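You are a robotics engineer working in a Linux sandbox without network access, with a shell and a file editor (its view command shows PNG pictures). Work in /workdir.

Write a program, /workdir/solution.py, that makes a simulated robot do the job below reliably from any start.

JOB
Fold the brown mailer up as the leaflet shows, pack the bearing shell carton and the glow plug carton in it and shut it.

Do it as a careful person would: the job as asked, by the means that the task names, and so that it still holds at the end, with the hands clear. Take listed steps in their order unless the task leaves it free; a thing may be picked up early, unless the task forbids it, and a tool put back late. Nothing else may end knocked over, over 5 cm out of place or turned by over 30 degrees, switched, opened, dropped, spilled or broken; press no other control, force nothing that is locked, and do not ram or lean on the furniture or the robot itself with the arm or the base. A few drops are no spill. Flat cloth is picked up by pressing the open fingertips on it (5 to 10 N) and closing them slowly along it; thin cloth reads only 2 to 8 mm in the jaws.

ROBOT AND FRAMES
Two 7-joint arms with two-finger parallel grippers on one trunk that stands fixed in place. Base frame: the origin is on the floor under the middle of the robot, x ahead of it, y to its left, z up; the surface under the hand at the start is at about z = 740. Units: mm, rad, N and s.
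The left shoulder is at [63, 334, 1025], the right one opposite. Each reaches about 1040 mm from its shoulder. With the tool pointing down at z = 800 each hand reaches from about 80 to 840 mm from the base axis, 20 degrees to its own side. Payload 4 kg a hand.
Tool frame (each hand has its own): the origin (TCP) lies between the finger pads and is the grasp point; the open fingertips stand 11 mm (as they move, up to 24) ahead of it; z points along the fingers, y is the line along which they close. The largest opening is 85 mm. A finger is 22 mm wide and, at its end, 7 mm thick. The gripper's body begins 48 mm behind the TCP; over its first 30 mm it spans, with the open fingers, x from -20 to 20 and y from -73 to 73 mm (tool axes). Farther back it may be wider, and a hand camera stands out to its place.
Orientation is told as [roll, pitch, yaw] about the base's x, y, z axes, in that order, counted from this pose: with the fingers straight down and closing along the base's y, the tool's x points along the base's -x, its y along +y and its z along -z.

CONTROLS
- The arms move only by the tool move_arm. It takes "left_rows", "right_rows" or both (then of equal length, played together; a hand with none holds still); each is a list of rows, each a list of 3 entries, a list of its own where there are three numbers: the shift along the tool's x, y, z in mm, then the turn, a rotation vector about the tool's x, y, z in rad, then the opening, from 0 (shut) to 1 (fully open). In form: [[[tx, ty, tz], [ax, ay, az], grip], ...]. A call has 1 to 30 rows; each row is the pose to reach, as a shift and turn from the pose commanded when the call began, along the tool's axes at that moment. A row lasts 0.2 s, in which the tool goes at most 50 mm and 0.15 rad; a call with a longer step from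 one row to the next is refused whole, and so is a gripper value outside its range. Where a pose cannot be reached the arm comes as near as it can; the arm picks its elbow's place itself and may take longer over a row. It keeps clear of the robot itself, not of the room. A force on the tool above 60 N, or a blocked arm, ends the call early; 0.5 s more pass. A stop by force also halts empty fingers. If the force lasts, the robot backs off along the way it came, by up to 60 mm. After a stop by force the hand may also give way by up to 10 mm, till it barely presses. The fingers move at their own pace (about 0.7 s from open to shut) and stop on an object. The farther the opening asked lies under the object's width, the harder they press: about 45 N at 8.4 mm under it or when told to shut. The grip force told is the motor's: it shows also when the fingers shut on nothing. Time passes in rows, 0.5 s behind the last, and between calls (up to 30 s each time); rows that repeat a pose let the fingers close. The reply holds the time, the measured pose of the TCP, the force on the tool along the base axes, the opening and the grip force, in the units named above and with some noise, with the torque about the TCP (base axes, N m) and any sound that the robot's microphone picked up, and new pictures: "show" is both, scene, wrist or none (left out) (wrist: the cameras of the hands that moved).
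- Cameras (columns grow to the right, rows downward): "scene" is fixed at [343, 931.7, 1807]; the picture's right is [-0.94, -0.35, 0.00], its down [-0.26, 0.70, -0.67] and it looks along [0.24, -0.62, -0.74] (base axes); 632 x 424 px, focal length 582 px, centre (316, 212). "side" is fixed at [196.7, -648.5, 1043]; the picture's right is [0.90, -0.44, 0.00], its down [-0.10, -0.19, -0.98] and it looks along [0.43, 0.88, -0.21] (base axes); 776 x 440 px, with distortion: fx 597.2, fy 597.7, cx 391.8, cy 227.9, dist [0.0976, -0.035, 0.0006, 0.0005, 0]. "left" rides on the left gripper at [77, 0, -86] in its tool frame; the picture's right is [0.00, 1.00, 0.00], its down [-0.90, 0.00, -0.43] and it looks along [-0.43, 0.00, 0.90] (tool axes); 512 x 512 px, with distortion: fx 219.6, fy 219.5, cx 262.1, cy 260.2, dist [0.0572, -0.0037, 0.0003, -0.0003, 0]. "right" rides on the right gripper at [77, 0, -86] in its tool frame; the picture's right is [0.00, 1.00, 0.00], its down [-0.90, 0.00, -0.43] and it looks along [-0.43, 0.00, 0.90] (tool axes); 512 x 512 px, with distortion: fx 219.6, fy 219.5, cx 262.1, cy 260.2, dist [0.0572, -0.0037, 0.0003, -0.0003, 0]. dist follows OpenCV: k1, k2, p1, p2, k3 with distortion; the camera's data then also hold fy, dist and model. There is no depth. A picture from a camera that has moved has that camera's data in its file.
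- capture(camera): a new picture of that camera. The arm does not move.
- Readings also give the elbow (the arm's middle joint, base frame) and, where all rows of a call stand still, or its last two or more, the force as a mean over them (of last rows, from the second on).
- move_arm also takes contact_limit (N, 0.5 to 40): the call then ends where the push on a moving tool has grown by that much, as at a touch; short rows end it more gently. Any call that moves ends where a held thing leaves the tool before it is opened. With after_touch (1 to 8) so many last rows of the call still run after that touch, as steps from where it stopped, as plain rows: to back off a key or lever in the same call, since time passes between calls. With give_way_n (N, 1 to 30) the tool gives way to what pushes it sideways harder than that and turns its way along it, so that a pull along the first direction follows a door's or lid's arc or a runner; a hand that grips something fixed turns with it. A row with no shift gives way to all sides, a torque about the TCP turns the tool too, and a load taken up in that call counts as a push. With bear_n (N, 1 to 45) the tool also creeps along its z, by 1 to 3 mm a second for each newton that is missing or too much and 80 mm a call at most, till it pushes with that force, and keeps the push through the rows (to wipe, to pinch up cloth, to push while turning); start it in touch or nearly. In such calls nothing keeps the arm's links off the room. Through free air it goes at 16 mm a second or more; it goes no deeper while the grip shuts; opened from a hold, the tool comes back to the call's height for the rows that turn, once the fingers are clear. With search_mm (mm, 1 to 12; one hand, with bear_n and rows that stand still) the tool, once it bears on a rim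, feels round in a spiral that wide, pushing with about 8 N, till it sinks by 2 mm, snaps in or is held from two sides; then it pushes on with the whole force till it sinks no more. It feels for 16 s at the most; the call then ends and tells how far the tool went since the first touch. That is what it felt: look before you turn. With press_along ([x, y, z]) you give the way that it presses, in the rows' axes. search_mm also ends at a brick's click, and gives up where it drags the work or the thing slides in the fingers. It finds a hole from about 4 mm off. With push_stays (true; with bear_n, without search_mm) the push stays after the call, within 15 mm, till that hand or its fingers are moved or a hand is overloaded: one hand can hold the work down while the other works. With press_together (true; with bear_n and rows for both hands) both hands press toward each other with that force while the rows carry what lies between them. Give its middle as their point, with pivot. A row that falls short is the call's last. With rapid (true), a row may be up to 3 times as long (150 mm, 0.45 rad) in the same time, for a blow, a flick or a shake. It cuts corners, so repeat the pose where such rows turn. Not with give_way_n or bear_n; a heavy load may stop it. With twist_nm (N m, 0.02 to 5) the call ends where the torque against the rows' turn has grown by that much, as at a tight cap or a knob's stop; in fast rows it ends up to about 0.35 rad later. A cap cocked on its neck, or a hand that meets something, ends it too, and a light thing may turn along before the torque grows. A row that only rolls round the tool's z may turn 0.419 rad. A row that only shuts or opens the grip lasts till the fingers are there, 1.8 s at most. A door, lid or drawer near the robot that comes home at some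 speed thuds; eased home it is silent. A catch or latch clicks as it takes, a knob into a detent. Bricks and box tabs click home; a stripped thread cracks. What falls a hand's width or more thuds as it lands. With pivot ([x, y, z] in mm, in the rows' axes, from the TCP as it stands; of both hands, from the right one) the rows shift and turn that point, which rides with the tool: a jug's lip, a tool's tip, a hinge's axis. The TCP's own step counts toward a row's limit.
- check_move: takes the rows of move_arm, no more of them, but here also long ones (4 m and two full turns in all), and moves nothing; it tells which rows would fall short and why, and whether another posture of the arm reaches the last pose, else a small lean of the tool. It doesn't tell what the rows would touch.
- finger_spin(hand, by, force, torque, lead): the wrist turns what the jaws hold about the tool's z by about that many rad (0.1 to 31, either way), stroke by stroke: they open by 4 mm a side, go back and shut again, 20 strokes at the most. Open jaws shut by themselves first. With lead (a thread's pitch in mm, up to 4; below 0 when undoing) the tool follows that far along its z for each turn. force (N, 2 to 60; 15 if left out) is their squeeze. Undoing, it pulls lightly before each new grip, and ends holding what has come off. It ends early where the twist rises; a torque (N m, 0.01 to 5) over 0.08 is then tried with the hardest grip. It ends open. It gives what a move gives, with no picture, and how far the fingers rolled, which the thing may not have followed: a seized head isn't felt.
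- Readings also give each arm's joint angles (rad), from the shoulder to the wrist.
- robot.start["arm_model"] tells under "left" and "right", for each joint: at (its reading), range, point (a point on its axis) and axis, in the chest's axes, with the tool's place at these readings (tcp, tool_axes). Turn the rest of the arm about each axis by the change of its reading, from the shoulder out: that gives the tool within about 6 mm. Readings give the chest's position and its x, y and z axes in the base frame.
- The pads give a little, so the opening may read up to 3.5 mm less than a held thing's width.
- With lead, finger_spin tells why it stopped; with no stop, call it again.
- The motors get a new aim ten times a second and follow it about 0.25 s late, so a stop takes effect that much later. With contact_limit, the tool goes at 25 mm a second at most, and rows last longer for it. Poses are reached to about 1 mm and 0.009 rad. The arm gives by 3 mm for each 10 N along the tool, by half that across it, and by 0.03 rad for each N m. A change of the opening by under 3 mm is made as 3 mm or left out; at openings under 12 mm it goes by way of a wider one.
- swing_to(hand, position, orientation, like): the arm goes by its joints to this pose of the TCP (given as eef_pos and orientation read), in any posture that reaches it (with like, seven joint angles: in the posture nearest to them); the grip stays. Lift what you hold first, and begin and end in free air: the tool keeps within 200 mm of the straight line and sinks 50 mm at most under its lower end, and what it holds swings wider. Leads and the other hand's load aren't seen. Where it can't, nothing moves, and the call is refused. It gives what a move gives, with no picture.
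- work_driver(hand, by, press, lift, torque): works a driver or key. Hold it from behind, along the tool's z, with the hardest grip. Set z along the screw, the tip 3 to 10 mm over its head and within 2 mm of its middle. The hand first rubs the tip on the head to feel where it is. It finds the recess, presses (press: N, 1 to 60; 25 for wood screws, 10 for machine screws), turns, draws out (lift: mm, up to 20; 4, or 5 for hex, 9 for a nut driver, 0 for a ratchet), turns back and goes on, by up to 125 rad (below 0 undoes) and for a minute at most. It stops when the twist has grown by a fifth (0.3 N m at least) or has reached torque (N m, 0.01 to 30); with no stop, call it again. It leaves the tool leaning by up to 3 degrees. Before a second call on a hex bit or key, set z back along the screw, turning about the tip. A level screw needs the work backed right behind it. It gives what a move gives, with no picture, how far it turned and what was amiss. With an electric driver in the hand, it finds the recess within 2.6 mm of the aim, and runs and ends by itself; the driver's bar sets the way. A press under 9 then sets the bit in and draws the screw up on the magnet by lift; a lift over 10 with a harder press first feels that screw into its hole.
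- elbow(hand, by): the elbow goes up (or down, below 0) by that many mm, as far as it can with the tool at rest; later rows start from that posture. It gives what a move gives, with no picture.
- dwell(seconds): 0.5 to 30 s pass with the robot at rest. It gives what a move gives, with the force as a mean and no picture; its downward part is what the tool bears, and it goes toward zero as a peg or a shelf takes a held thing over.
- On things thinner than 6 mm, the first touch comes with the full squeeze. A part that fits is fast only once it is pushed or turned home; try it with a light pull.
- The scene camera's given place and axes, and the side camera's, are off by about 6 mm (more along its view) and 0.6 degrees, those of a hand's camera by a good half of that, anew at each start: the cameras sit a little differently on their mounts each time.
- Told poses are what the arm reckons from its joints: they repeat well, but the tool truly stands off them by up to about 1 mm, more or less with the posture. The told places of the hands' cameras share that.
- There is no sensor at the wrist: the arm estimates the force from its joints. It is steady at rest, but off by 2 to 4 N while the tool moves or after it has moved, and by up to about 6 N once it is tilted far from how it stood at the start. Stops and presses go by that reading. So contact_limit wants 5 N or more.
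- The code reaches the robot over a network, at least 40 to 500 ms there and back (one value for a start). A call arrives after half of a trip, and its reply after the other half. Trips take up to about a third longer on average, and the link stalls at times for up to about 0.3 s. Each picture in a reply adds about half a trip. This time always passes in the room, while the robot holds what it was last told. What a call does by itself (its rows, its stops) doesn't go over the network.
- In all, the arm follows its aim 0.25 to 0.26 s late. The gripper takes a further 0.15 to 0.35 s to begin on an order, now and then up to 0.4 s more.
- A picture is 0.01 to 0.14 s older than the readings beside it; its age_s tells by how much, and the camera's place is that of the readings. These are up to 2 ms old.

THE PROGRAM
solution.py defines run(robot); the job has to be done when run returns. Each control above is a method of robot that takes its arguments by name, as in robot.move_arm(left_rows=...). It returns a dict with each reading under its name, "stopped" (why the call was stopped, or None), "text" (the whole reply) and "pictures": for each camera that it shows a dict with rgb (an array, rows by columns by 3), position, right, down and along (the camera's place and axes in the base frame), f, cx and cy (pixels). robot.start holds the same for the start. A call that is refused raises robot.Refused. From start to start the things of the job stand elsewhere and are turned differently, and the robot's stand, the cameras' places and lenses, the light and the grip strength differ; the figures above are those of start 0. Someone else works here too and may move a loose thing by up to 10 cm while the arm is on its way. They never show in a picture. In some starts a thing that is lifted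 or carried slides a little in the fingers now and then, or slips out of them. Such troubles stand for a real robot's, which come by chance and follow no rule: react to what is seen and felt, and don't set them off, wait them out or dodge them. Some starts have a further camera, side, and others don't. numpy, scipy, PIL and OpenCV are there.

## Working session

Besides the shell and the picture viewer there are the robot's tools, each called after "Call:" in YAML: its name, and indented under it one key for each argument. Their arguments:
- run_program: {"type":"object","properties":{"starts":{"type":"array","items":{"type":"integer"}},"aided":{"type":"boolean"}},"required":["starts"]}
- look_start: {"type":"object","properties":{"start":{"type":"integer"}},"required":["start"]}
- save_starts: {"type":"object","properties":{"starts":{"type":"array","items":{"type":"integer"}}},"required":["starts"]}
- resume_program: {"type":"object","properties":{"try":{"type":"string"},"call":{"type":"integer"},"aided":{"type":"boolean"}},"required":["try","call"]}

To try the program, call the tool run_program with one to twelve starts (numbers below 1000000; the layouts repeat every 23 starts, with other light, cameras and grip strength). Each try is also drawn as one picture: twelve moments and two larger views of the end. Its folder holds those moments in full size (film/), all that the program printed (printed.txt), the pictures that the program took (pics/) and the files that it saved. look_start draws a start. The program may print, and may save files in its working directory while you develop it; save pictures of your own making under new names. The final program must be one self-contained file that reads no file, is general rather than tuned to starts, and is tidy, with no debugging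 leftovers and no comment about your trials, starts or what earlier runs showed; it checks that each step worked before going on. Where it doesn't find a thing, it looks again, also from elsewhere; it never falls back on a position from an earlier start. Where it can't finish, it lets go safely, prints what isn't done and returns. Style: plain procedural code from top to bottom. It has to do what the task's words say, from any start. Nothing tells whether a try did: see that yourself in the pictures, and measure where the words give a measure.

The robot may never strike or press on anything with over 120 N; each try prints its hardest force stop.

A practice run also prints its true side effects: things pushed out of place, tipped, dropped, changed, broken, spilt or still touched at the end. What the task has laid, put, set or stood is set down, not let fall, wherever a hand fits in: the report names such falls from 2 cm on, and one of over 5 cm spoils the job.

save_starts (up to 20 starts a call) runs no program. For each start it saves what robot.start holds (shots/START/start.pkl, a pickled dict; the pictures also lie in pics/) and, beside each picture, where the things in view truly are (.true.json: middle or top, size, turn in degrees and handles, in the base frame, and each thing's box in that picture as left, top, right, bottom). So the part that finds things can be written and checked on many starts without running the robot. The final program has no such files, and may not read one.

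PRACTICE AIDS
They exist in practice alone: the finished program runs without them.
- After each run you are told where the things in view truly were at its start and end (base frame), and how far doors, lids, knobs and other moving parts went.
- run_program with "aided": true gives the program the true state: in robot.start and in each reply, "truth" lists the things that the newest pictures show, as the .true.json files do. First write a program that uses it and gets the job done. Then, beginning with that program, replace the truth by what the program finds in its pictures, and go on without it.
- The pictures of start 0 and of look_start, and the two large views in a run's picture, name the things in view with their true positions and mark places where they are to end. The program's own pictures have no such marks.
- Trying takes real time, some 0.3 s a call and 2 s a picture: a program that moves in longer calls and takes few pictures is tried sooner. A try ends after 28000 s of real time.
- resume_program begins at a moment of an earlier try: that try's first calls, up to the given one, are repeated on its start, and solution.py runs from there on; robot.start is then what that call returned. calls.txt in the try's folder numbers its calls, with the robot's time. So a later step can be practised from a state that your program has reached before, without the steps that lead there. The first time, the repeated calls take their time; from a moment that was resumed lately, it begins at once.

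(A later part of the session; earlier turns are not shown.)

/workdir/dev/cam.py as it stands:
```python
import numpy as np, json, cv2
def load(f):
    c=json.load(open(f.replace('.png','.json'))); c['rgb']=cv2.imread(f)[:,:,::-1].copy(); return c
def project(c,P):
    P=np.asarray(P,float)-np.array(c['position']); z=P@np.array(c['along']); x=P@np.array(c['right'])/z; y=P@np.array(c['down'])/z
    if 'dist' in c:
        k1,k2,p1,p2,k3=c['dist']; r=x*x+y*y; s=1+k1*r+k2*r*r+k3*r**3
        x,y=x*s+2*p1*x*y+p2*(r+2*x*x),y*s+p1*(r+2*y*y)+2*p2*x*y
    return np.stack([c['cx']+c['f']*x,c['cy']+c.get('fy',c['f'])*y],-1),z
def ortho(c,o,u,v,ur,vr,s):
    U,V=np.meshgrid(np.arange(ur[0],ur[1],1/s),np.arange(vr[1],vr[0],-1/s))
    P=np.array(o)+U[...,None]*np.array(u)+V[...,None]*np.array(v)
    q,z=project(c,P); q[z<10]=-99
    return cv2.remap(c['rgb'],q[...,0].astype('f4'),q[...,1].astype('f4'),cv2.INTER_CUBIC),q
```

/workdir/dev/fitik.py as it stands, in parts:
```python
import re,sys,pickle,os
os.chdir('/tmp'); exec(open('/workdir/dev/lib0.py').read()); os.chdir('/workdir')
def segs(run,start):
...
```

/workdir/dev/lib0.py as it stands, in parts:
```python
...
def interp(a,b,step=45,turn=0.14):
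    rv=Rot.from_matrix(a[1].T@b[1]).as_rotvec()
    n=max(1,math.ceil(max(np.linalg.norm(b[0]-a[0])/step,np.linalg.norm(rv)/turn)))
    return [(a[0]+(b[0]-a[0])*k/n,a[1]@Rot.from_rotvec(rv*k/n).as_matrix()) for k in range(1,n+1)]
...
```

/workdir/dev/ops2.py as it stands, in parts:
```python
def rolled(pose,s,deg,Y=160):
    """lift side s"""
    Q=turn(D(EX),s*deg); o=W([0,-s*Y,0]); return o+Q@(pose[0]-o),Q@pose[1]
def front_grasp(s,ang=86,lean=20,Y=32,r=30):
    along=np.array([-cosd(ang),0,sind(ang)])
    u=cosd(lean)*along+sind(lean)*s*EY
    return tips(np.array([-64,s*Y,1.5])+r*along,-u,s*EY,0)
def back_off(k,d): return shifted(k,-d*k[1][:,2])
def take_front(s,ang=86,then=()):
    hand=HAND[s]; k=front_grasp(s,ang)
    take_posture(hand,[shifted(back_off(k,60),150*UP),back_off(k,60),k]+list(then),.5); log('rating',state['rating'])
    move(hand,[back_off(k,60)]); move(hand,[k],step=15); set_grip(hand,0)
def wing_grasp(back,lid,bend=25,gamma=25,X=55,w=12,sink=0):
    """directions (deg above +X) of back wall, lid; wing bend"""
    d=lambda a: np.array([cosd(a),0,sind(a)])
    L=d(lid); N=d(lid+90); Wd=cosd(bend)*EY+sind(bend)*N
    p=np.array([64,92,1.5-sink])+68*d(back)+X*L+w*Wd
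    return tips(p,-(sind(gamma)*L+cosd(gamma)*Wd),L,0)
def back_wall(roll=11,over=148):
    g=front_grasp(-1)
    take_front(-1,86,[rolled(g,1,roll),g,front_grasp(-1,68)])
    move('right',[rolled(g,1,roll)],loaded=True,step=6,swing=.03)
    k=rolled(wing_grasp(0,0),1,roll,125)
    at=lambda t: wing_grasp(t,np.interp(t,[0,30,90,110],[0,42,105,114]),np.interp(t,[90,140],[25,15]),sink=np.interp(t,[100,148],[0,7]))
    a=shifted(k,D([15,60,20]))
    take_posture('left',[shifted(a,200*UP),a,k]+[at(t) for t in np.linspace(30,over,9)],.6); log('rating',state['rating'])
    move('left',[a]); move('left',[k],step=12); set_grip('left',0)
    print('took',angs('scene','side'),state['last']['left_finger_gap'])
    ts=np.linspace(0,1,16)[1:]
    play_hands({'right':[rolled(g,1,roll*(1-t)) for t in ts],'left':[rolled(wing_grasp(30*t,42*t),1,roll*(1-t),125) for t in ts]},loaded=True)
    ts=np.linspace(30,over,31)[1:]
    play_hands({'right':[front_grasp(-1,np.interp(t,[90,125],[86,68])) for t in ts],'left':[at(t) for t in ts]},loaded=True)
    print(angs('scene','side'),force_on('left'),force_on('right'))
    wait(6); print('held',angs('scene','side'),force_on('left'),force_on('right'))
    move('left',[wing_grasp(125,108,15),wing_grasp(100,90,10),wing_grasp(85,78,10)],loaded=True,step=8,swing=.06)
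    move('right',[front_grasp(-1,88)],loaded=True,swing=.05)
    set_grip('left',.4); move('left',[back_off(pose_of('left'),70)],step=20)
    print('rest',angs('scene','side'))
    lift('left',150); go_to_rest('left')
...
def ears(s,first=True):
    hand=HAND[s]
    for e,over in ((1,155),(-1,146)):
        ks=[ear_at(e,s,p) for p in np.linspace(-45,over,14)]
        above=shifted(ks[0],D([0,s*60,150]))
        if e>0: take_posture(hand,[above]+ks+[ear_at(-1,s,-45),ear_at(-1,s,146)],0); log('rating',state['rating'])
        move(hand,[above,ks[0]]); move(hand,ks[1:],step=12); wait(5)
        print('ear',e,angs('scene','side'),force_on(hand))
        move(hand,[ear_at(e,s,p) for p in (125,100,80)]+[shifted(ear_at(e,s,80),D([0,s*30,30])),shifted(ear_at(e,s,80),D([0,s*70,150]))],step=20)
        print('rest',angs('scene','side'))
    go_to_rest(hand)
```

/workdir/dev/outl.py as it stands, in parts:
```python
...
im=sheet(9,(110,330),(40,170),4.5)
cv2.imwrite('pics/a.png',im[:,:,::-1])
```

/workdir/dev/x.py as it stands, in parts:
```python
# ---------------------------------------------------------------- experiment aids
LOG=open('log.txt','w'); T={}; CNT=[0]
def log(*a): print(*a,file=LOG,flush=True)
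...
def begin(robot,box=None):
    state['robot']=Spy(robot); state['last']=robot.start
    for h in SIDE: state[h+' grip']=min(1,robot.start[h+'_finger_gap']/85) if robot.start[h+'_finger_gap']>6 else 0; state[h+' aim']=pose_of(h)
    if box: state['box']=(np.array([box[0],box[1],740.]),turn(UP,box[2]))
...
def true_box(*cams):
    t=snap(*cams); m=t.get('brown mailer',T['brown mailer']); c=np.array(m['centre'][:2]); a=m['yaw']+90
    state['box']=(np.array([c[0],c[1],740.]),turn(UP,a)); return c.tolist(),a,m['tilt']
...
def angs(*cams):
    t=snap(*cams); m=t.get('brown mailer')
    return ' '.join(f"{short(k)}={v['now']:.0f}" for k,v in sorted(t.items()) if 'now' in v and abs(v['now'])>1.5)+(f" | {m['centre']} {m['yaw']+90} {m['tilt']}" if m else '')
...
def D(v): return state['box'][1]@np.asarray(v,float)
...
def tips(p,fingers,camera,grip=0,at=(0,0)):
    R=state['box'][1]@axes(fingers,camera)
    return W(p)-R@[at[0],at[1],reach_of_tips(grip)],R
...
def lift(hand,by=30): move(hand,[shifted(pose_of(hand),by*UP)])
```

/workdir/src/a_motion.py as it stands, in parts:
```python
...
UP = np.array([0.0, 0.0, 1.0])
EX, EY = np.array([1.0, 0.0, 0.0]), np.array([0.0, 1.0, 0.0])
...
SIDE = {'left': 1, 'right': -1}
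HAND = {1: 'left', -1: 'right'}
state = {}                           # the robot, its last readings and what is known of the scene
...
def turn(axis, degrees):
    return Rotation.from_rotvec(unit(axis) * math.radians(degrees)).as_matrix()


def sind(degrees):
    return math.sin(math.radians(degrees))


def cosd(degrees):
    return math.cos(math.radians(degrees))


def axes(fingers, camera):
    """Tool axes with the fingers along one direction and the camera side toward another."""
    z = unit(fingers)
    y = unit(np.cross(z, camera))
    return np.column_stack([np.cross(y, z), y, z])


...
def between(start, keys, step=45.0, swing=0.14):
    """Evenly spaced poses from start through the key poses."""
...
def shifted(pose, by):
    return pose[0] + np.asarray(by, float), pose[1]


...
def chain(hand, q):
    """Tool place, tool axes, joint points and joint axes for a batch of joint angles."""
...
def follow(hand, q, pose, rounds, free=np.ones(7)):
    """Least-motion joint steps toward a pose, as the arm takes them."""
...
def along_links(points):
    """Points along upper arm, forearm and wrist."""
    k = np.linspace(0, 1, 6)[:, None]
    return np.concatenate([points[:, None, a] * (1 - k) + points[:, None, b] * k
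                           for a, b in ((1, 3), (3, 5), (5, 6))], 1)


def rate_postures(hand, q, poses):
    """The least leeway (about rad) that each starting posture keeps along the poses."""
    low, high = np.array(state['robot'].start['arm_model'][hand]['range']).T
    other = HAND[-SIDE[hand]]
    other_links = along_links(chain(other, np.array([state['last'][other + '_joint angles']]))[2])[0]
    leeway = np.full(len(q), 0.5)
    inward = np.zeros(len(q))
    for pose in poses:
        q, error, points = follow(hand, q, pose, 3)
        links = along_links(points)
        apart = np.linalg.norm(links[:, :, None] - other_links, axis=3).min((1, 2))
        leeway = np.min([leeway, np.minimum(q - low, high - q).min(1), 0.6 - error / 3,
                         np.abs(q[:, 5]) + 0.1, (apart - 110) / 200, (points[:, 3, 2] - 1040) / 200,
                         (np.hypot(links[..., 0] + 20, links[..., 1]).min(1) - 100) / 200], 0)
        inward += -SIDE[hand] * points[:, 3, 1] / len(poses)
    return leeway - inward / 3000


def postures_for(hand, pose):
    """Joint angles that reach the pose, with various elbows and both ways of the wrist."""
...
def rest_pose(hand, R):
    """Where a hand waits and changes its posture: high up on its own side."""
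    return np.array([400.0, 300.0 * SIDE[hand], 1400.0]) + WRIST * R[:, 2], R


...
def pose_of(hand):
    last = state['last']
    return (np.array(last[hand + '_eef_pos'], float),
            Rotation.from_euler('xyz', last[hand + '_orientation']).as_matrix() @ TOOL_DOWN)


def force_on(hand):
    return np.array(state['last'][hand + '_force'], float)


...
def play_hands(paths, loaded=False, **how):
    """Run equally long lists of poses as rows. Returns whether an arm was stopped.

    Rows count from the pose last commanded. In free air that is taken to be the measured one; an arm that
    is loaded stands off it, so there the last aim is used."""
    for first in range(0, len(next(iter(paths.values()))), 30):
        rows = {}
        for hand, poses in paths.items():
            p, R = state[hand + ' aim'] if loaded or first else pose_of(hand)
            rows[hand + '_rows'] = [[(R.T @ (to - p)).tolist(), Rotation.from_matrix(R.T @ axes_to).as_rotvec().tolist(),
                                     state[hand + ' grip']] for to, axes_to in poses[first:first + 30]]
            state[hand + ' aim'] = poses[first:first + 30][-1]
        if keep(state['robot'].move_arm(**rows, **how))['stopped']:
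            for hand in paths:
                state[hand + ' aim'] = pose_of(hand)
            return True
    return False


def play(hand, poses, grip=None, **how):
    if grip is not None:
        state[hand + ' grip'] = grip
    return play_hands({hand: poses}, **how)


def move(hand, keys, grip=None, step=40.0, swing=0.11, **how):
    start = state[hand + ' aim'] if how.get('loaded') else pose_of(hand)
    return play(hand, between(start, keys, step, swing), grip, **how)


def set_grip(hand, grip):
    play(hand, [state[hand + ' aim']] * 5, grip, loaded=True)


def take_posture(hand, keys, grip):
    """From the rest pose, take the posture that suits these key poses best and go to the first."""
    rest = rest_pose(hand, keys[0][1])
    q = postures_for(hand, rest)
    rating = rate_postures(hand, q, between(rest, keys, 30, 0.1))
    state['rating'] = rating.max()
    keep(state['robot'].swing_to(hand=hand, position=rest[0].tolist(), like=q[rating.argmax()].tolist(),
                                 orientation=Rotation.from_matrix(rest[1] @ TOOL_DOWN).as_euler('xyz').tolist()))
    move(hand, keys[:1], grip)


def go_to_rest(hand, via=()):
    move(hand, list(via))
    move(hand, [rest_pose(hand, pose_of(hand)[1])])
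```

Call:
resume_program:
  try: "024_start14"
  call: 36
  aided: true

```text
start 14: the program ran to its end; ended at 179 s after 39 calls; force stops 0; side effects: spares front is still touched; picture: runs/027_start14/film.png
truly, at the start (base frame, mm): brown mailer middle [458.0, 59.0, 741.0], turned -81.0 degrees; bearing shell carton middle [620.0, -166.0, 750.0], turned -162.0 degrees; brown mailer inside top [462.0, 60.0, 743.0], turned -81.0 degrees; glow plug carton middle [434.0, 416.0, 751.0], turned 26.0 degrees; brown mailer right inner wall middle [490.0, -150.0, 741.0], turned to 0.0 degrees (shut 90.0, open 0.0); brown mailer right wall top middle [484.0, -114.0, 741.0], turned to 0.0 degrees (shut 90.0, open 0.0); brown mailer right outer wall middle [479.0, -77.0, 741.0], turned to 0.0 degrees (shut 90.0, open 0.0); brown mailer right back ear middle [573.0, -54.0, 741.0], turned to 0.0 degrees (shut 90.0, open 0.0); brown mailer right front ear middle [382.0, -83.0, 741.0], turned to -0.0 degrees (shut 90.0, open 0.0); brown mailer left inner wall middle [427.0, 268.0, 741.0], turned to 0.0 degrees (shut 90.0, open 0.0); brown mailer left wall top middle [432.0, 232.0, 741.0], turned to 0.0 degrees (shut 90.0, open 0.0); brown mailer left outer wall middle [438.0, 195.0, 741.0], turned to 0.0 degrees (shut 90.0, open 0.0); brown mailer left back ear middle [535.0, 201.0, 741.0], turned to 0.0 degrees (shut 90.0, open 0.0); brown mailer right lid wing middle [669.0, -28.0, 741.0], turned to 0.0 degrees (shut 90.0, open 0.0); brown mailer left front ear middle [344.0, 172.0, 741.0], turned to -0.0 degrees (shut 90.0, open 0.0); brown mailer back wall middle [556.0, 74.0, 741.0], turned to -0.0 degrees (shut 90.0, open 0.0)
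truly, at the end (base frame, mm): brown mailer middle [452.0, 62.0, 742.0], turned -82.0 degrees; bearing shell carton middle [620.0, -166.0, 750.0], turned -162.0 degrees; brown mailer inside top [456.0, 62.0, 744.0], turned -82.0 degrees; glow plug carton middle [434.0, 416.0, 751.0], turned 26.0 degrees; brown mailer front wall middle [387.0, 52.0, 777.0], turned to 87.0 degrees (shut 90.0, open 0.0); brown mailer right front ear middle [399.0, -75.0, 775.0], turned to -11.3 degrees (shut 90.0, open 0.0); brown mailer right outer wall middle [471.0, -75.0, 742.0], turned to 0.3 degrees (shut 90.0, open 0.0); brown mailer left front ear middle [402.0, 156.0, 777.0], turned to 89.2 degrees (shut 90.0, open 0.0); brown mailer right wall top middle [476.0, -112.0, 743.0], turned to 1.1 degrees (shut 90.0, open 0.0); brown mailer back wall middle [544.0, 74.0, 760.0], turned to 33.3 degrees (shut 90.0, open 0.0); brown mailer right back ear middle [560.0, -53.0, 760.0], turned to 1.2 degrees (shut 90.0, open 0.0); brown mailer right inner wall middle [481.0, -148.0, 744.0], turned to 1.2 degrees (shut 90.0, open 0.0); brown mailer left outer wall middle [433.0, 198.0, 742.0], turned to 0.3 degrees (shut 90.0, open 0.0); brown mailer left wall top middle [427.0, 235.0, 743.0], turned to -0.0 degrees (shut 90.0, open 0.0); brown mailer left back ear middle [525.0, 202.0, 759.0], turned to -1.5 degrees (shut 90.0, open 0.0); brown mailer lid middle [624.0, 86.0, 811.0], turned to -0.7 degrees (shut 90.0, open 0.0)
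truly, parts that move: brown mailer right inner wall turns from 90 (shut) to 0 (open) degrees: 0 at the start, 0 to 2.3 on the way, 1.2 at the end; brown mailer right wall top turns from 90 (shut) to 0 (open) degrees: 0 at the start, 0 to 2.7 on the way, 1.1 at the end; brown mailer right outer wall turns from 90 (shut) to 0 (open) degrees: 0 at the start, 0 to 5.6 on the way, 0.3 at the end; brown mailer right back ear turns from 90 (shut) to 0 (open) degrees: 0 at the start, 0 to 5.2 on the way, 1.2 at the end; brown mailer right front ear turns from 90 (shut) to 0 (open) degrees: -0 at the start, -11.3 to -0 on the way, -11.3 at the end; brown mailer left inner wall turns from 90 (shut) to 0 (open) degrees: 0 at the start, 0 to 0 on the way, -0 at the end; brown mailer left wall top turns from 90 (shut) to 0 (open) degrees: 0 at the start, 0 to 0 on the way, -0 at the end; brown mailer left outer wall turns from 90 (shut) to 0 (open) degrees: 0 at the start, 0 to 0.7 on the way, 0.3 at the end
took fw=84 lfe=-11 llw=25 rbe=5 rfe=-11 riw=2 row=6 rwt=3 | [451.0, 58.0, 770.0] 8.0 11 2.9
bw=101 fw=76 lfe=-11 llw=19 l=14 rfe=-11 | [447.0, 61.0, 742.0] 10.0 0 [2.8 0.7 1.5] [-3.8 -0.3  2.6]
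held bw=101 fw=76 lfe=-11 llw=19 l=15 rfe=-11 | [448.0, 61.0, 742.0] 9.0 0 [3.2 0.5 2.6] [-2.4  0.7 -0.9]
rest bw=51 fw=87 lfe=-11 llw=12 rfe=-11 | [451.0, 62.0, 742.0] 8.0 0
ear 1 bw=30 fw=87 lfe=-12 llw=12 rfe=-11 | [452.0, 61.0, 742.0] 8.0 1 [1.9 1.2 2.2]
rest bw=30 fw=87 lfe=-12 rfe=-11 | [452.0, 61.0, 742.0] 8.0 1
ear -1 bw=32 fw=88 lfe=153 rfe=-11 | [450.0, 61.0, 742.0] 9.0 0 [4.  3.6 3.4]
rest bw=33 fw=87 lfe=89 rfe=-11 | [452.0, 61.0, 742.0] 8.0 1
```

```bash
cd /workdir; ./lg 027 1 20 q | cut -c1-420; cat runs/027_start14/calls.txt | sed -n 36,58p | cut -c1-150
```

```text
#1 start hand: both taken l tip [266.7, 279.9, 1109.1] F [-0.9, -1.8, 1.1] gap 85.1 q [-0.85, 0.18, -1.1, 1.62, -0.02, 1.84, -0.44] r tip [402.6, -297.1, 1067.4] F [-1.4, 0.3, -1.3] gap 0.0 q [-0.88, 0.21, -1.16, 1.61, 0.19, 1.44, 2.99]
#1 swing_to hand: right,  r tip [-79.7, -235.9, 346.9] F [-0.5, 0.7, -0.7] gap 0.0 q [0.96, 0.08, 0.96, 1.66, -0.42, 1.43, -1.35]
#2 right: 6 r tip [-69.6, -53.0, 240.6] F [-0.0, -0.9, -1.1] gap 42.2 q [1.2, 0.3, 0.81, 1.8, -0.63, 1.04, -1.54] rating 0.26579850031530783
#3 right: 4 r tip [-70.3, -53.0, 90.4] F [0.4, -0.7, -0.7] gap 42.2 q [1.02, 0.55, 0.62, 2.03, -1.02, 0.73, -1.1]
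#4 right: 5 r tip [-65.9, -32.8, 31.9] F [-0.1, 0.1, -0.3] gap 42.2 q [0.99, 0.69, 0.53, 2.02, -1.22, 0.65, -0.96]
#5 right: 5 r tip [-66.1, -31.7, 30.6] F [-1.1, -0.0, -1.1] gap 2.9 q [1.0, 0.69, 0.53, 2.03, -1.23, 0.64, -0.96]
#6 right: 7 r tip [-66.9, -40.6, 54.1] F [-0.1, -0.7, -2.2] gap 2.9 q [0.78, 0.65, 0.44, 2.11, -1.42, 0.76, -0.62]
#7 swing_to hand: left,  l tip [-149.9, 8.5, 489.5] F [-2.1, 1.1, 0.1] gap 85.1 q [-0.9, 0.22, -1.2, 1.61, -0.79, 1.56, -0.17]
#8 left: 12 l tip [203.2, 160.2, 270.6] F [-2.3, 1.0, 0.2] gap 51.2 q [-0.4, 1.21, -0.77, 0.47, -0.26, 1.96, -0.04] rating 0.14081472945840992
#9 left: 5 l tip [203.6, 161.0, 72.3] F [-1.2, 0.4, -1.0] gap 51.2 q [-0.44, 1.43, -0.73, 0.65, -0.14, 1.69, 0.19]
#10 left: 6 l tip [188.5, 99.5, 52.0] F [-0.2, 0.2, 0.4] gap 51.2 q [-0.39, 1.42, -0.73, 0.79, -0.16, 1.52, 0.18]
#11 left: 5 l tip [186.6, 96.9, 49.8] F [-2.8, -1.1, 1.9] gap 2.9 q [-0.39, 1.42, -0.73, 0.79, -0.16, 1.52, 0.18]
#13 right: 15, left: 15 l tip [162.3, 103.5, 77.2] F [3.0, 2.9, 0.4] gap 3.2 q [-0.76, 1.25, -0.98, 1.53, -0.06, 0.78, 0.8] r tip [-67.8, -32.1, 30.4] F [-2.9, -2.8, 0.5] gap 2.9 q [0.98, 0.69, 0.51, 2.02, -1.2, 0.65, -0.96]
#14 right: 30, left: 30 the left upper arm leant on something, up to 59 N|hardest press of base, trunk or arm so far: 57 N|stops so far: 1|stopped in  l tip [18.6, 104.7, 115.9] F [2.9, 0.3, 1.5] gap 3.2 q [-1.32, 2.1, -1.5, 2.53, 2.31, 0.7, 0.09] r tip [-73.2, -32.9, 29.6] F [-3.8, 0.3, 2.6] gap 3.2 q [1.0, 0.64, 0.42, 2.2, -1.68, 0.43, -0.47]
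#16 dwell seconds: 6 hardest press of base, trunk or arm so far: 57 N|stops so far: 1 l tip [18.8, 104.4, 116.1] F [3.2, 0.0, 2.6] gap 2.9 q [-1.32, 2.1, -1.5, 2.53, 2.31, 0.7, 0.09] r tip [-73.0, -33.0, 29.6] F [-2.3, 1.0, -0.9] gap 3.2 q [1.0, 0.64, 0.42, 2.2, -1.68, 0.43, -0.46]
#18 left: 14 hardest press of base, trunk or arm so far: 57 N|stops so far: 1 l tip [79.5, 103.7, 123.8] F [0.3, 2.7, 1.1] gap 2.9 q [-1.08, 1.68, -1.59, 1.95, 0.95, 0.7, 0.59]
#19 right: 5 hardest press of base, trunk or arm so far: 57 N|stops so far: 1 r tip [-65.1, -31.5, 30.9] F [-3.6, -1.7, -1.6] gap 2.9 q [0.95, 0.7, 0.5, 1.99, -1.15, 0.68, -1.02]
#20 left: 5 hardest press of base, trunk or arm so far: 57 N|stops so far: 1 l tip [79.2, 104.1, 123.9] F [-0.4, 1.1, 0.3] gap 33.9 q [-1.08, 1.67, -1.59, 1.96, 0.95, 0.69, 0.58]
36 65.9 s capture
37 79.3 s swing_to
38 81.9 s move_arm
39 84.0 s move_arm
40 85.6 s move_arm
41 87.9 s move_arm
42 90.7 s move_arm
43 94.0 s swing_to
44 97.0 s move_arm
45 98.7 s move_arm
46 100.5 s move_arm
47 103.0 s move_arm
48 103.2 s capture
49 106.8 s move_arm
50 114.8 s move_arm
51 114.8 s capture
52 121.4 s dwell
53 121.5 s capture
54 124.9 s move_arm
55 126.5 s move_arm
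56 128.4 s move_arm
57 129.8 s move_arm
58 129.8 s capture
```

```bash
cd /workdir
python - <<'E'
s=open('src/a_motion.py').read()
s=s.replace("    return leeway - inward / 3000\n","    return leeway, inward\n")
s=s.replace('''    rating = rate_postures(hand, q, between(rest, keys, 30, 0.1))
    state['rating'] = rating.max()
''','''    leeway, inward = rate_postures(hand, q, between(rest, keys, 30, 0.1))
    rating = leeway - inward / 4000
    state['rating'] = leeway[rating.argmax()]
''')
s=s.replace('"""The least leeway (about rad) that each starting posture keeps along the poses."""','"""The least leeway (about rad) that each starting posture keeps along the poses, and how far in its elbow is."""')
open('src/a_motion.py','w').write(s)
E
cat > dev/off.py <<'E'
# offline planner harness
import pickle,sys
src=open('/workdir/src/a_motion.py').read()+open('/workdir/dev/x.py').read().replace("open('log.txt','w')","open('/dev/null','w')")
for f in FILES: src+=open('/workdir/'+f).read()
exec(src)
class Fake: pass
def load_start(n):
    f=Fake(); f.start=pickle.load(open(f'/workdir/shots/{n}/start.pkl','rb')); state['robot']=f; state['last']=dict(f.start)
def setbox(x,y,a): state['box']=(np.array([x,y,740.]),turn(UP,a))
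def plan(hand,keys,put=None):
    rest=rest_pose(hand,keys[0][1]); q=postures_for(hand,rest)
    if not len(q): return -9,None
    poses=between(rest,keys,30,.1); l,i=rate_postures(hand,q,poses); b=(l-i/4000).argmax(); qq=q[b:b+1]; tr=[]
    for p in poses: qq,e,pts=follow(hand,qq,p,3); tr.append((qq[0],pts[0]))
    state['last'][hand+'_joint angles']=tr[-1][0]
    return l[b],tr
def park(hand):
    q=postures_for(hand,rest_pose(hand,axes(-UP,EX))); state['last'][hand+'_joint angles']=q[np.abs(q[:,2]-.6*SIDE[hand]*-1).argmin()]
E
cat > dev/o1.py <<'E'
FILES=['dev/ops.py','dev/ops2.py']; exec(open('dev/off.py').read())
load_start(14); print(np.round(state['robot'].start['arm_model']['left']['range'],2).tolist())
for b0,b1,gam in ((25,15,25),(25,5,25),(25,0,15),(30,0,25)):
  out=[]
  for x0 in (380,420,450,480,505):
    setbox(x0,100,0); park('left'); g=front_grasp(-1)
    r,_=plan('right',[shifted(g,200*UP),g,rolled(g,1,11),g,front_grasp(-1,68),g])
    k=rolled(wing_grasp(0,0,b0,gam),1,11,125); a=shifted(k,D([15,60,20]))
    at=lambda t: wing_grasp(t,np.interp(t,[0,30,90,110],[0,42,105,114]),np.interp(t,[45,100],[b0,b1]),gam)
    l,tr=plan('left',[shifted(a,100*UP),a,k]+[at(t) for t in np.linspace(30,148,9)])
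    out.append(f"{x0}: r{r:.2f} l{l:.2f}")
  print(b0,b1,gam,out)
E
python dev/o1.py
```

```text
[[-3.05, 3.05], [-2.2, 2.2], [-3.05, 3.05], [0.03, 2.53], [-3.05, 3.05], [-2.04, 2.04], [-3.05, 3.05]]
25 15 25 ['380: r0.11 l0.04', '420: r0.15 l-0.05', '450: r0.19 l-7.91', '480: r0.20 l-17.49', '505: r0.39 l-27.11']
25 5 25 ['380: r0.11 l0.15', '420: r0.15 l-0.04', '450: r0.19 l-7.91', '480: r0.20 l-17.49', '505: r0.39 l-27.11']
25 0 15 ['380: r0.11 l0.15', '420: r0.15 l0.19', '450: r0.19 l0.18', '480: r0.20 l-1.93', '505: r0.39 l-9.20']
30 0 25 ['380: r0.11 l0.17', '420: r0.15 l-0.01', '450: r0.19 l-6.66', '480: r0.20 l-16.66', '505: r0.39 l-26.28']
```

```bash
cd /workdir; cat > dev/top.py <<'E'
import sys; sys.path.insert(0,'dev')
from cam import *
ims=[]
for n in sys.argv[1:]:
    c=load(f'shots/{n}/pics/000_scene.png'); s=.3
    im,q=ortho(c,[0,0,740],[0,-1,0],[1,0,0],(-850,650),(150,1100),s); im=im.copy()
    for y in (520,0,-290): X=int((850-y)*s); im[::3,X]=(255,255,0)
    for x in (400,600,800): Y=int((1100-x)*s); im[Y,::3]=(0,255,255)
    cv2.putText(im,n,(3,14),0,.5,(255,255,255),1); ims.append(im)
rows=[np.hstack(ims[i:i+3]) for i in range(0,len(ims),3)]
cv2.imwrite('pics/a.png',np.vstack(rows)[:,:,::-1])
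E
python dev/top.py 0 1 2 3 4 5 6 7 8 9 10 11
```

```text
(no output)
```

View /workdir/pics/a.png

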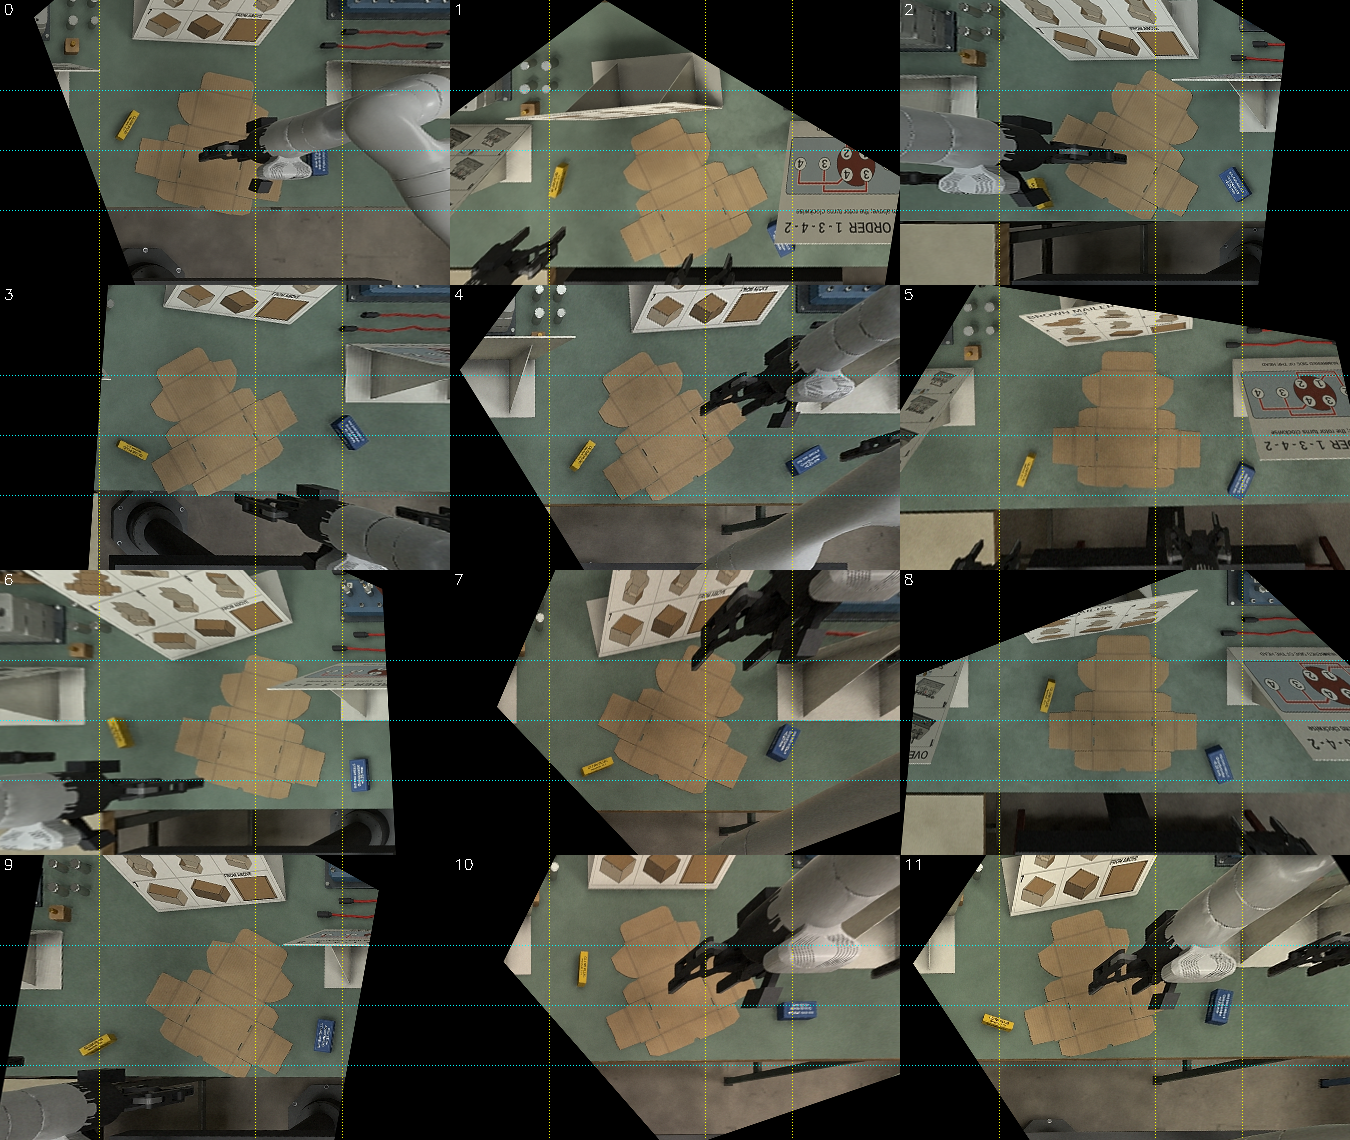

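```bash
cd /workdir
cat > dev/o1.py <<'E'
FILES=['dev/ops.py','dev/ops2.py']; exec(open('dev/off.py').read())
load_start(14)
for y0 in (0,100):
 for b0,b1,gam in ((25,0,10),(25,5,5),(25,10,0)):
  out=[]
  for x0 in (360,420,470,510):
    setbox(x0,y0,0); park('left'); g=front_grasp(-1)
    r,_=plan('right',[shifted(g,200*UP),g,rolled(g,1,11),g,front_grasp(-1,70),g])
    k=rolled(wing_grasp(0,0,b0,gam,62),1,11,125); a=shifted(k,D([5,60,20]))
    at=lambda t: wing_grasp(t,np.interp(t,[0,30,90,110],[0,42,105,114]),np.interp(t,[45,100],[b0,b1]),gam,62)
    l,tr=plan('left',[shifted(a,D([-40,0,100])),a,k]+[at(t) for t in np.linspace(30,148,9)])
    out.append(f"{x0}: r{r:.2f} l{l:.2f}")
  print(y0,b0,b1,gam,out)
E
python dev/o1.py
```

```text
0 25 0 10 ['360: r-0.05 l0.12', '420: r0.07 l0.12', '470: r0.14 l0.11', '510: r0.25 l0.07']
0 25 5 5 ['360: r-0.05 l0.10', '420: r0.07 l0.10', '470: r0.14 l0.10', '510: r0.25 l0.09']
0 25 10 0 ['360: r-0.05 l0.09', '420: r0.07 l0.08', '470: r0.14 l0.08', '510: r0.25 l0.08']
100 25 0 10 ['360: r0.16 l0.12', '420: r0.13 l0.15', '470: r0.18 l0.20', '510: r0.24 l0.00']
100 25 5 5 ['360: r0.16 l0.12', '420: r0.13 l0.06', '470: r0.18 l0.10', '510: r0.24 l0.10']
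100 25 10 0 ['360: r0.16 l0.10', '420: r0.13 l0.10', '470: r0.18 l0.10', '510: r0.24 l0.08']
```

```bash
cd /workdir; cat >> dev/off.py <<'E'
def why(hand,tr):
    if tr is None: return 'none'
    low,high=np.array(state['robot'].start['arm_model'][hand]['range']).T
    q=np.array([t[0] for t in tr]); pts=np.array([t[1] for t in tr]); links=along_links(pts)
    other=HAND[-SIDE[hand]]; ol=along_links(chain(other,np.array([state['last'][other+'_joint angles']]))[2])[0]
    m=np.minimum(q-low,high-q).min(0); d={f'q{j+1}':m[j] for j in range(7)}
    d['sing']=np.abs(q[:,5]).min()+.1; d['apart']=(np.linalg.norm(links[:,:,None]-ol,axis=3).min()-110)/200
    d['elbow']=(pts[:,3,2].min()-1040)/200; d['mast']=(np.hypot(links[...,0]+20,links[...,1]).min()-100)/200
    return ','.join(f'{k}={d[k]:.2f}' for k in sorted(d,key=d.get)[:2])
def rep(hand,keys):
    l,tr=plan(hand,keys); return f"{hand[0]}{l:.2f}({why(hand,tr)})"
E
cat > dev/o1.py <<'E'
FILES=['dev/ops.py','dev/ops2.py']; exec(open('dev/off.py').read())
load_start(14)
for y0 in (20,100):
 for b0,b1,gam,lean in ((25,0,10,20),(25,0,10,5)):
  out=[]
  for x0 in (360,440,510):
    setbox(x0,y0,0); park('left'); g=front_grasp(-1,86,lean)
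    r=rep('right',[shifted(g,200*UP),g,rolled(g,1,11),g,front_grasp(-1,70,lean),g])
    k=rolled(wing_grasp(0,0,b0,gam,62),1,11,125); a=shifted(k,D([5,60,20]))
    at=lambda t: wing_grasp(t,np.interp(t,[0,30,90,110],[0,42,105,114]),np.interp(t,[45,100],[b0,b1]),gam,62)
    l=rep('left',[shifted(a,D([-40,0,100])),a,k]+[at(t) for t in np.linspace(30,148,9)])
    out.append(f"{x0}: {r} {l}")
  print(y0,b0,b1,gam,lean,*out,sep=' | ')
E
python dev/o1.py
```

```text
20 | 25 | 0 | 10 | 20 | 360: r0.01(q4=0.01,sing=0.14) l0.12(q7=0.12,q6=0.20) | 440: r0.11(sing=0.11,q4=0.14) l0.06(elbow=0.06,q7=0.15) | 510: r0.29(q4=0.29,sing=0.57) l0.12(elbow=0.12,q7=0.23)
20 | 25 | 0 | 10 | 5 | 360: r0.13(mast=0.13,sing=0.18) l0.12(q7=0.12,q6=0.20) | 440: r0.23(sing=0.23,mast=0.29) l0.06(elbow=0.06,q7=0.15) | 510: r0.36(mast=0.36,sing=0.38) l0.12(elbow=0.12,q7=0.23)
100 | 25 | 0 | 10 | 20 | 360: r0.16(sing=0.16,q4=0.22) l0.12(q7=0.12,q6=0.14) | 440: r0.15(sing=0.15,q5=0.30) l0.17(q7=0.17,elbow=0.26) | 510: r0.24(q5=0.40,mast=0.46) l0.00(elbow=0.00,q7=0.03)
100 | 25 | 0 | 10 | 5 | 360: r0.04(q5=0.04,q4=0.44) l0.12(q7=0.12,q6=0.14) | 440: r0.27(mast=0.27,sing=0.38) l0.17(q7=0.17,elbow=0.26) | 510: r0.42(sing=0.42,q7=0.44) l0.00(elbow=0.00,q7=0.03)
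```

```bash
cd /workdir; python - <<'E'
s=open('src/a_motion.py').read()
s=s.replace('''            rows[hand + '_rows'] = [[(R.T @ (to - p)).tolist(), Rotation.from_matrix(R.T @ axes_to).as_rotvec().tolist(),
                                     state[hand + ' grip']] for to, axes_to in poses[first:first + 30]]
            state[hand + ' aim'] = poses[first:first + 30][-1]
''','''            rows[hand + '_rows'] = []
            for pose in poses[first:first + 30]:
                state[hand + ' aim'] = pose[:2]
                if len(pose) > 2:
                    state[hand + ' grip'] = float(pose[2])
                rows[hand + '_rows'].append([(R.T @ (pose[0] - p)).tolist(),
                                             Rotation.from_matrix(R.T @ pose[1]).as_rotvec().tolist(),
                                             state[hand + ' grip']])
''')
s=s.replace("(points[:, 3, 2] - 1040) / 200","(points[:, 3, 2] - 980) / 200").replace("np.abs(q[:, 5]) + 0.1","np.abs(q[:, 5]) + 0.15")
open('src/a_motion.py','w').write(s)
s=open('dev/off.py').read().replace('-1040','-980').replace('.min()+.1;','.min()+.15;'); open('dev/off.py','w').write(s)
s=open('dev/ops2.py').read()
s=s.replace("def front_grasp(s,ang=86,lean=20,Y=32,r=30)","def front_grasp(s,ang=86,lean=10,Y=45,r=30)")
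s=s.replace("gamma=25,X=55","gamma=10,X=62").replace("np.interp(t,[90,140],[25,15])","np.interp(t,[45,100],[25,0])")
s=s.replace("wing_grasp(125,108,15),wing_grasp(100,90,10),wing_grasp(85,78,10)","wing_grasp(125,108,0),wing_grasp(100,90,0),wing_grasp(85,78,0)")
s=s.replace("    take_front(-1,86,[rolled(g,1,roll),g,front_grasp(-1,68)])\n","").replace("[86,68]","[86,70]")
s=s.replace("a=shifted(k,D([15,60,20]))","a=shifted(k,D([5,60,20]))").replace("[shifted(a,200*UP),a,k]","[shifted(a,D([-40,0,100])),a,k]")
s=s.replace("move('left',[back_off(pose_of('left'),70)],step=20)","move('left',[back_off(pose_of('left'),55)],step=20)")
s=s.replace("((1,155),(-1,146))","((1,152),(-1,140))")
s+='''
def drag_to(x,y,a):
    old=state['box']; state['box']=(np.array([x,y,740.]),turn(UP,a)); g=front_grasp(-1); new=state['box']; state['box']=old
    then=[g,(new[0]+turn(D(EX),11)@(g[0]-new[0]),turn(D(EX),11)@g[1]),g]
    state['box']=new; then+=[front_grasp(-1,70),g]; state['box']=old
    take_front(-1,86,then)
    state['box']=new; move('right',[g],loaded=True,step=10,swing=.04)
def side_at(s,Y,z,lean,w,off,X=-10):
    grip=w/85; p,R=tips([X,s*Y,z],[0,-s*sind(lean),-cosd(lean)],-EX,grip,(0,-s*(w/2+off)))
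    return p,R,grip
def side_path(s):
    raise_=[side_at(s,103+122*cosd(a),1.5+122*sind(a),np.interp(a,[20,90],[45,30]),np.interp(a,[30,85],[0,55]),7) for a in np.linspace(0,102,35)]
    over=[]
    for e in np.linspace(35,180,40):
        r=np.interp(e,[35,90,180],[48,44,45]); lean=np.interp(e,[70,160],[30,0])
        Y=103-7*sind(e/2)-r*sind(e)+1.5*cosd(e); z=69.5+7*cosd(e/2)+r*cosd(e)+1.5*sind(e); off=np.interp(e,[50,70],[7,0])
        gap=np.interp(e,[60,110,160],[14,3,.5])
        w=min(62,(104.5+gap-Y)/cosd(lean)-off) if e>55 else 55
        over.append(side_at(s,Y,z,lean,w,off))
    return raise_,over
def side(s,g,roll=10):
    hand=HAND[s]; other=HAND[-s]; raise_,over=side_path(s)
    k=rolled(side_at(s,103+122,-26,45-(-roll),0,7),s,roll); a=shifted(k,D([0,s*45,10]))
    take_posture(hand,[shifted(a,150*UP),a,k]+[p[:2] for p in raise_[6::6]+over[::6]],0); log('rating',state['rating'])
    move(other,[rolled(g,s,roll)],loaded=True,step=6,swing=.03)
    move(hand,[a]); move(hand,[k],step=12)
    print('hook',angs('scene','side'))
    move(hand,[raise_[8][:2]],step=10)
    move(other,[g],loaded=True,step=6,swing=.03)
    print('down',angs('scene','side'))
    for part in (raise_[9:22],raise_[22:],over[:8],over[8:16],over[16:24],over[24:32],over[32:]):
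        play(hand,part); print(angs('scene','side'),force_on(hand),force_on(other),state['last'][hand+'_finger_gap'])
    set_grip(hand,0); print('pinched',angs('scene','side'),state['last'][hand+'_finger_gap'])
    set_grip(hand,.4); lift(hand,120); print('rest',angs('scene','side')); go_to_rest(hand)
'''
open('dev/ops2.py','w').write(s)
E
cat > dev/e15.py <<'E'
def run(robot):
    begin(robot,(450,61,8.3))
    drag_to(440,55,0); print(true_box('scene')); state['box']=(np.array([440,55,740.]),np.eye(3))
    back_wall()
    ears(1)
    side(1,front_grasp(-1,88))
E
./mk dev/ops.py dev/ops2.py dev/e15.py
```

```text
ok
```

Call:
resume_program:
  try: "024_start14"
  call: 36
  aided: true

```text
start 14: the program ran to its end; ended at 228 s after 70 calls; force stops 0; side effects: spares front is still touched; picture: runs/028_start14/film.png
truly, at the start (base frame, mm): brown mailer middle [458.0, 59.0, 741.0], turned -81.0 degrees; bearing shell carton middle [620.0, -166.0, 750.0], turned -162.0 degrees; brown mailer inside top [462.0, 60.0, 743.0], turned -81.0 degrees; glow plug carton middle [434.0, 416.0, 751.0], turned 26.0 degrees; brown mailer right inner wall middle [490.0, -150.0, 741.0], turned to 0.0 degrees (shut 90.0, open 0.0); brown mailer right wall top middle [484.0, -114.0, 741.0], turned to 0.0 degrees (shut 90.0, open 0.0); brown mailer right outer wall middle [479.0, -77.0, 741.0], turned to 0.0 degrees (shut 90.0, open 0.0); brown mailer right back ear middle [573.0, -54.0, 741.0], turned to 0.0 degrees (shut 90.0, open 0.0); brown mailer right front ear middle [382.0, -83.0, 741.0], turned to -0.0 degrees (shut 90.0, open 0.0); brown mailer left inner wall middle [427.0, 268.0, 741.0], turned to 0.0 degrees (shut 90.0,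 open 0.0); brown mailer left wall top middle [432.0, 232.0, 741.0], turned to 0.0 degrees (shut 90.0, open 0.0); brown mailer left outer wall middle [438.0, 195.0, 741.0], turned to 0.0 degrees (shut 90.0, open 0.0); brown mailer left back ear middle [535.0, 201.0, 741.0], turned to 0.0 degrees (shut 90.0, open 0.0); brown mailer right lid wing middle [669.0, -28.0, 741.0], turned to 0.0 degrees (shut 90.0, open 0.0); brown mailer left front ear middle [344.0, 172.0, 741.0], turned to -0.0 degrees (shut 90.0, open 0.0); brown mailer back wall middle [556.0, 74.0, 741.0], turned to -0.0 degrees (shut 90.0, open 0.0)
truly, at the end (base frame, mm): brown mailer middle [441.0, 52.0, 746.0], turned -90.0 degrees; bearing shell carton middle [620.0, -166.0, 750.0], turned -162.0 degrees; brown mailer inside top [445.0, 51.0, 748.0], turned -90.0 degrees; glow plug carton middle [434.0, 416.0, 751.0], turned 26.0 degrees; brown mailer front wall middle [376.0, 50.0, 780.0], turned to 87.7 degrees (shut 90.0, open 0.0); brown mailer right front ear middle [370.0, -78.0, 773.0], turned to -11.2 degrees (shut 90.0, open 0.0); brown mailer right outer wall middle [441.0, -86.0, 742.0], turned to 2.7 degrees (shut 90.0, open 0.0); brown mailer back wall middle [514.0, 50.0, 780.0], turned to 75.6 degrees (shut 90.0, open 0.0); brown mailer left front ear middle [404.0, 156.0, 785.0], turned to 77.4 degrees (shut 90.0, open 0.0); brown mailer right wall top middle [441.0, -123.0, 742.0], turned to 1.1 degrees (shut 90.0, open 0.0); brown mailer right back ear middle [516.0, -79.0, 771.0], turned to -6.0 degrees (shut 90.0, open 0.0); brown mailer right inner wall middle [440.0, -160.0, 743.0], turned to 1.2 degrees (shut 90.0, open 0.0); brown mailer lid middle [548.0, 45.0, 869.0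], turned to -10.2 degrees (shut 90.0, open 0.0); brown mailer left outer wall middle [442.0, 189.0, 753.0], turned to 0.2 degrees (shut 90.0, open 0.0); brown mailer right lid wing middle [548.0, -72.0, 864.0], turned to 1.2 degrees (shut 90.0, open 0.0); brown mailer left back ear middle [514.0, 178.0, 784.0], turned to -0.3 degrees (shut 90.0, open 0.0)
truly, parts that move: brown mailer right inner wall turns from 90 (shut) to 0 (open) degrees: 0 at the start, 0 to 2.8 on the way, 1.2 at the end; brown mailer right wall top turns from 90 (shut) to 0 (open) degrees: 0 at the start, 0 to 3.2 on the way, 1.1 at the end; brown mailer right outer wall turns from 90 (shut) to 0 (open) degrees: 0 at the start, -0.6 to 6.5 on the way, 2.7 at the end; brown mailer right back ear turns from 90 (shut) to 0 (open) degrees: 0 at the start, -7.1 to 4.3 on the way, -6 at the end; brown mailer right front ear turns from 90 (shut) to 0 (open) degrees: -0 at the start, -11.3 to -0 on the way, -11.2 at the end; brown mailer left inner wall turns from 90 (shut) to 0 (open) degrees: 0 at the start, 0 to 14 on the way, -0 at the end; brown mailer left wall top turns from 90 (shut) to 0 (open) degrees: 0 at the start, 0 to 58.2 on the way, 47.3 at the end; brown mailer left outer wall turns from 90 (shut) to 0 (open) degrees: 0 at the start, -3.9 to 2.1 on the way, 0.2 at the end
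([441.0, 56.0], 0.0, 0)
took fw=84 lfe=-11 llw=25 l=2 rbe=4 rfe=-11 riw=2 row=5 rwt=2 | [442.0, 52.0, 771.0] 0.0 11 2.9
bw=140 fw=70 lbe=-6 lfe=-11 l=-20 rfe=-11 | [439.0, 56.0, 742.0] 1.0 0 [ 0.2  3.5 20.3] [-3.3 -2.3 -0.8]
held bw=145 fw=70 lbe=-20 lfe=-11 l=-28 rfe=-11 | [439.0, 55.0, 742.0] 0.0 0 [ 0.3  2.6 13.9] [-3.3 -2.5 -1.1]
rest bw=80 fw=88 lbe=-7 lfe=-11 llw=6 rbe=-7 rfe=-11 | [441.0, 55.0, 742.0] 0.0 0
ear 1 bw=133 fw=92 lbe=6 lfe=-11 llw=2 low=-4 lwt=3 l=-29 rfe=-11 | [419.0, 13.0, 743.0] -2.0 1 [ 9.9 45.7 24.3]
rest bw=80 fw=88 lfe=-11 rbe=-7 rfe=-11 row=3 | [441.0, 52.0, 747.0] 0.0 3
ear -1 bw=79 fw=88 lfe=133 rbe=-7 rfe=-11 row=3 | [441.0, 52.0, 746.0] 0.0 3 [2.1 0.5 0.9]
rest bw=79 fw=88 lfe=77 l=-10 rbe=-7 rfe=-11 row=3 | [441.0, 52.0, 746.0] 0.0 3
hook bw=78 fw=87 lfe=77 rbe=-6 rfe=-11 riw=3 row=6 rwt=3 | [441.0, 49.0, 773.0] 0.0 13
down bw=78 fw=88 lfe=77 liw=14 low=2 lwt=23 rbe=-6 rfe=-11 row=4 | [442.0, 52.0, 748.0] 0.0 4
bw=77 fw=88 lfe=77 liw=9 low=2 lwt=58 rbe=-6 rfe=-11 row=3 | [441.0, 52.0, 748.0] 0.0 3 [0.6 1.6 0.4] [-2.1 -0.4  0.2] 32.6
bw=76 fw=88 lfe=77 lwt=47 rbe=-6 rfe=-11 row=3 | [441.0, 52.0, 747.0] 0.0 3 [0.7 0.6 0.1] [-0.7 -0.6 -0.5] 53.8
bw=76 fw=88 lfe=77 lwt=47 l=-10 rfe=-11 row=3 | [441.0, 51.0, 747.0] 0.0 3 [ 2.3 -0.3  0.5] [-0.4 -0.9 -0.7] 61.4
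bw=76 fw=88 lfe=77 lwt=47 l=-10 rfe=-11 row=3 | [441.0, 51.0, 747.0] 0.0 3 [-0.4  1.4  0. ] [-0.2 -0.8 -0.9] 61.4
bw=76 fw=88 lfe=79 lwt=47 l=-10 rfe=-11 row=3 | [441.0, 51.0, 747.0] 0.0 3 [ 0.5 -0.7  0.2] [-0.3 -0.8 -1. ] 50.9
bw=76 fw=88 lfe=81 lwt=47 rbe=-6 rfe=-11 row=3 | [441.0, 51.0, 747.0] 0.0 3 [ 0.5 -0.1  1.1] [-0.3  0.2 -1.1] 32.6
bw=76 fw=88 lfe=82 lwt=47 rbe=-6 rfe=-11 row=3 | [441.0, 51.0, 747.0] 0.0 3 [ 1.  -0.1  0.7] [-0.3  0.4 -1.3] 10.2
pinched bw=76 fw=87 lfe=89 lwt=47 rbe=-6 rfe=-11 row=2 | [441.0, 53.0, 746.0] 0.0 2 3.2
rest bw=76 fw=88 lfe=77 lwt=47 rbe=-6 rfe=-11 row=3 | [441.0, 51.0, 747.0] 0.0 3
```

```bash
cd /workdir; ./lg 028 24 34 | cut -c1-330; grep -n "" runs/028_start14/calls.txt | sed -n 62,72p; ls runs/028_start14/pics | grep png | tr '\n' ' '
```

```text
#25 left: 4 l tip [85.3, 159.1, 288.4] F [-1.6, 0.9, 0.4] gap 33.9
#26 left: 11 l tip [-51.0, -82.3, 604.7] F [-1.4, 1.8, -1.1] gap 33.9
#27 swing_to hand: left,  l tip [79.9, 64.8, 406.9] F [1.3, 0.0, 1.2] gap 33.9
#28 left: 7 l tip [106.8, 184.3, 171.5] F [2.1, 1.5, 2.1] gap 0.0 rating 0.12801552837149588
#29 left: 6 l tip [113.7, 128.6, 30.2] F [8.7, 9.2, 23.9] gap 0.0
#30 left: 21 l tip [48.4, 93.4, 17.8] F [9.5, 46.2, 24.2] gap 0.0
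#31 dwell seconds: 5 l tip [48.3, 93.1, 17.8] F [9.9, 45.7, 24.3] gap 0.0 r tip [-85.7, -82.7, 29.9] F [-8.6, -33.5, 15.0] gap 3.2
#33 left: 14 the right wrist leant on something, up to 6 N l tip [4.4, 157.3, 163.0] F [1.2, -1.4, 0.9] gap 0.0
62:62 134.4 s move_arm
63:63 145.9 s swing_to
64:64 148.6 s move_arm
65:65 150.4 s move_arm
66:66 155.1 s move_arm
67:67 160.7 s dwell
68:68 160.7 s capture
69:69 164.3 s move_arm
70:70 164.4 s capture
71:71 166.8 s move_arm
72:72 171.2 s move_arm
047_scene.png 056_scene.png 065_scene.png 069_scene.png 072_scene.png 078_scene.png 088_scene.png 090_scene.png 095_scene.png 097_scene.png 105_scene.png 108_scene.png 110_scene.png 112_scene.png 114_scene.png 116_scene.png 118_scene.png 120_scene.png 122_scene.png 124_scene.png 127_scene.png 
```

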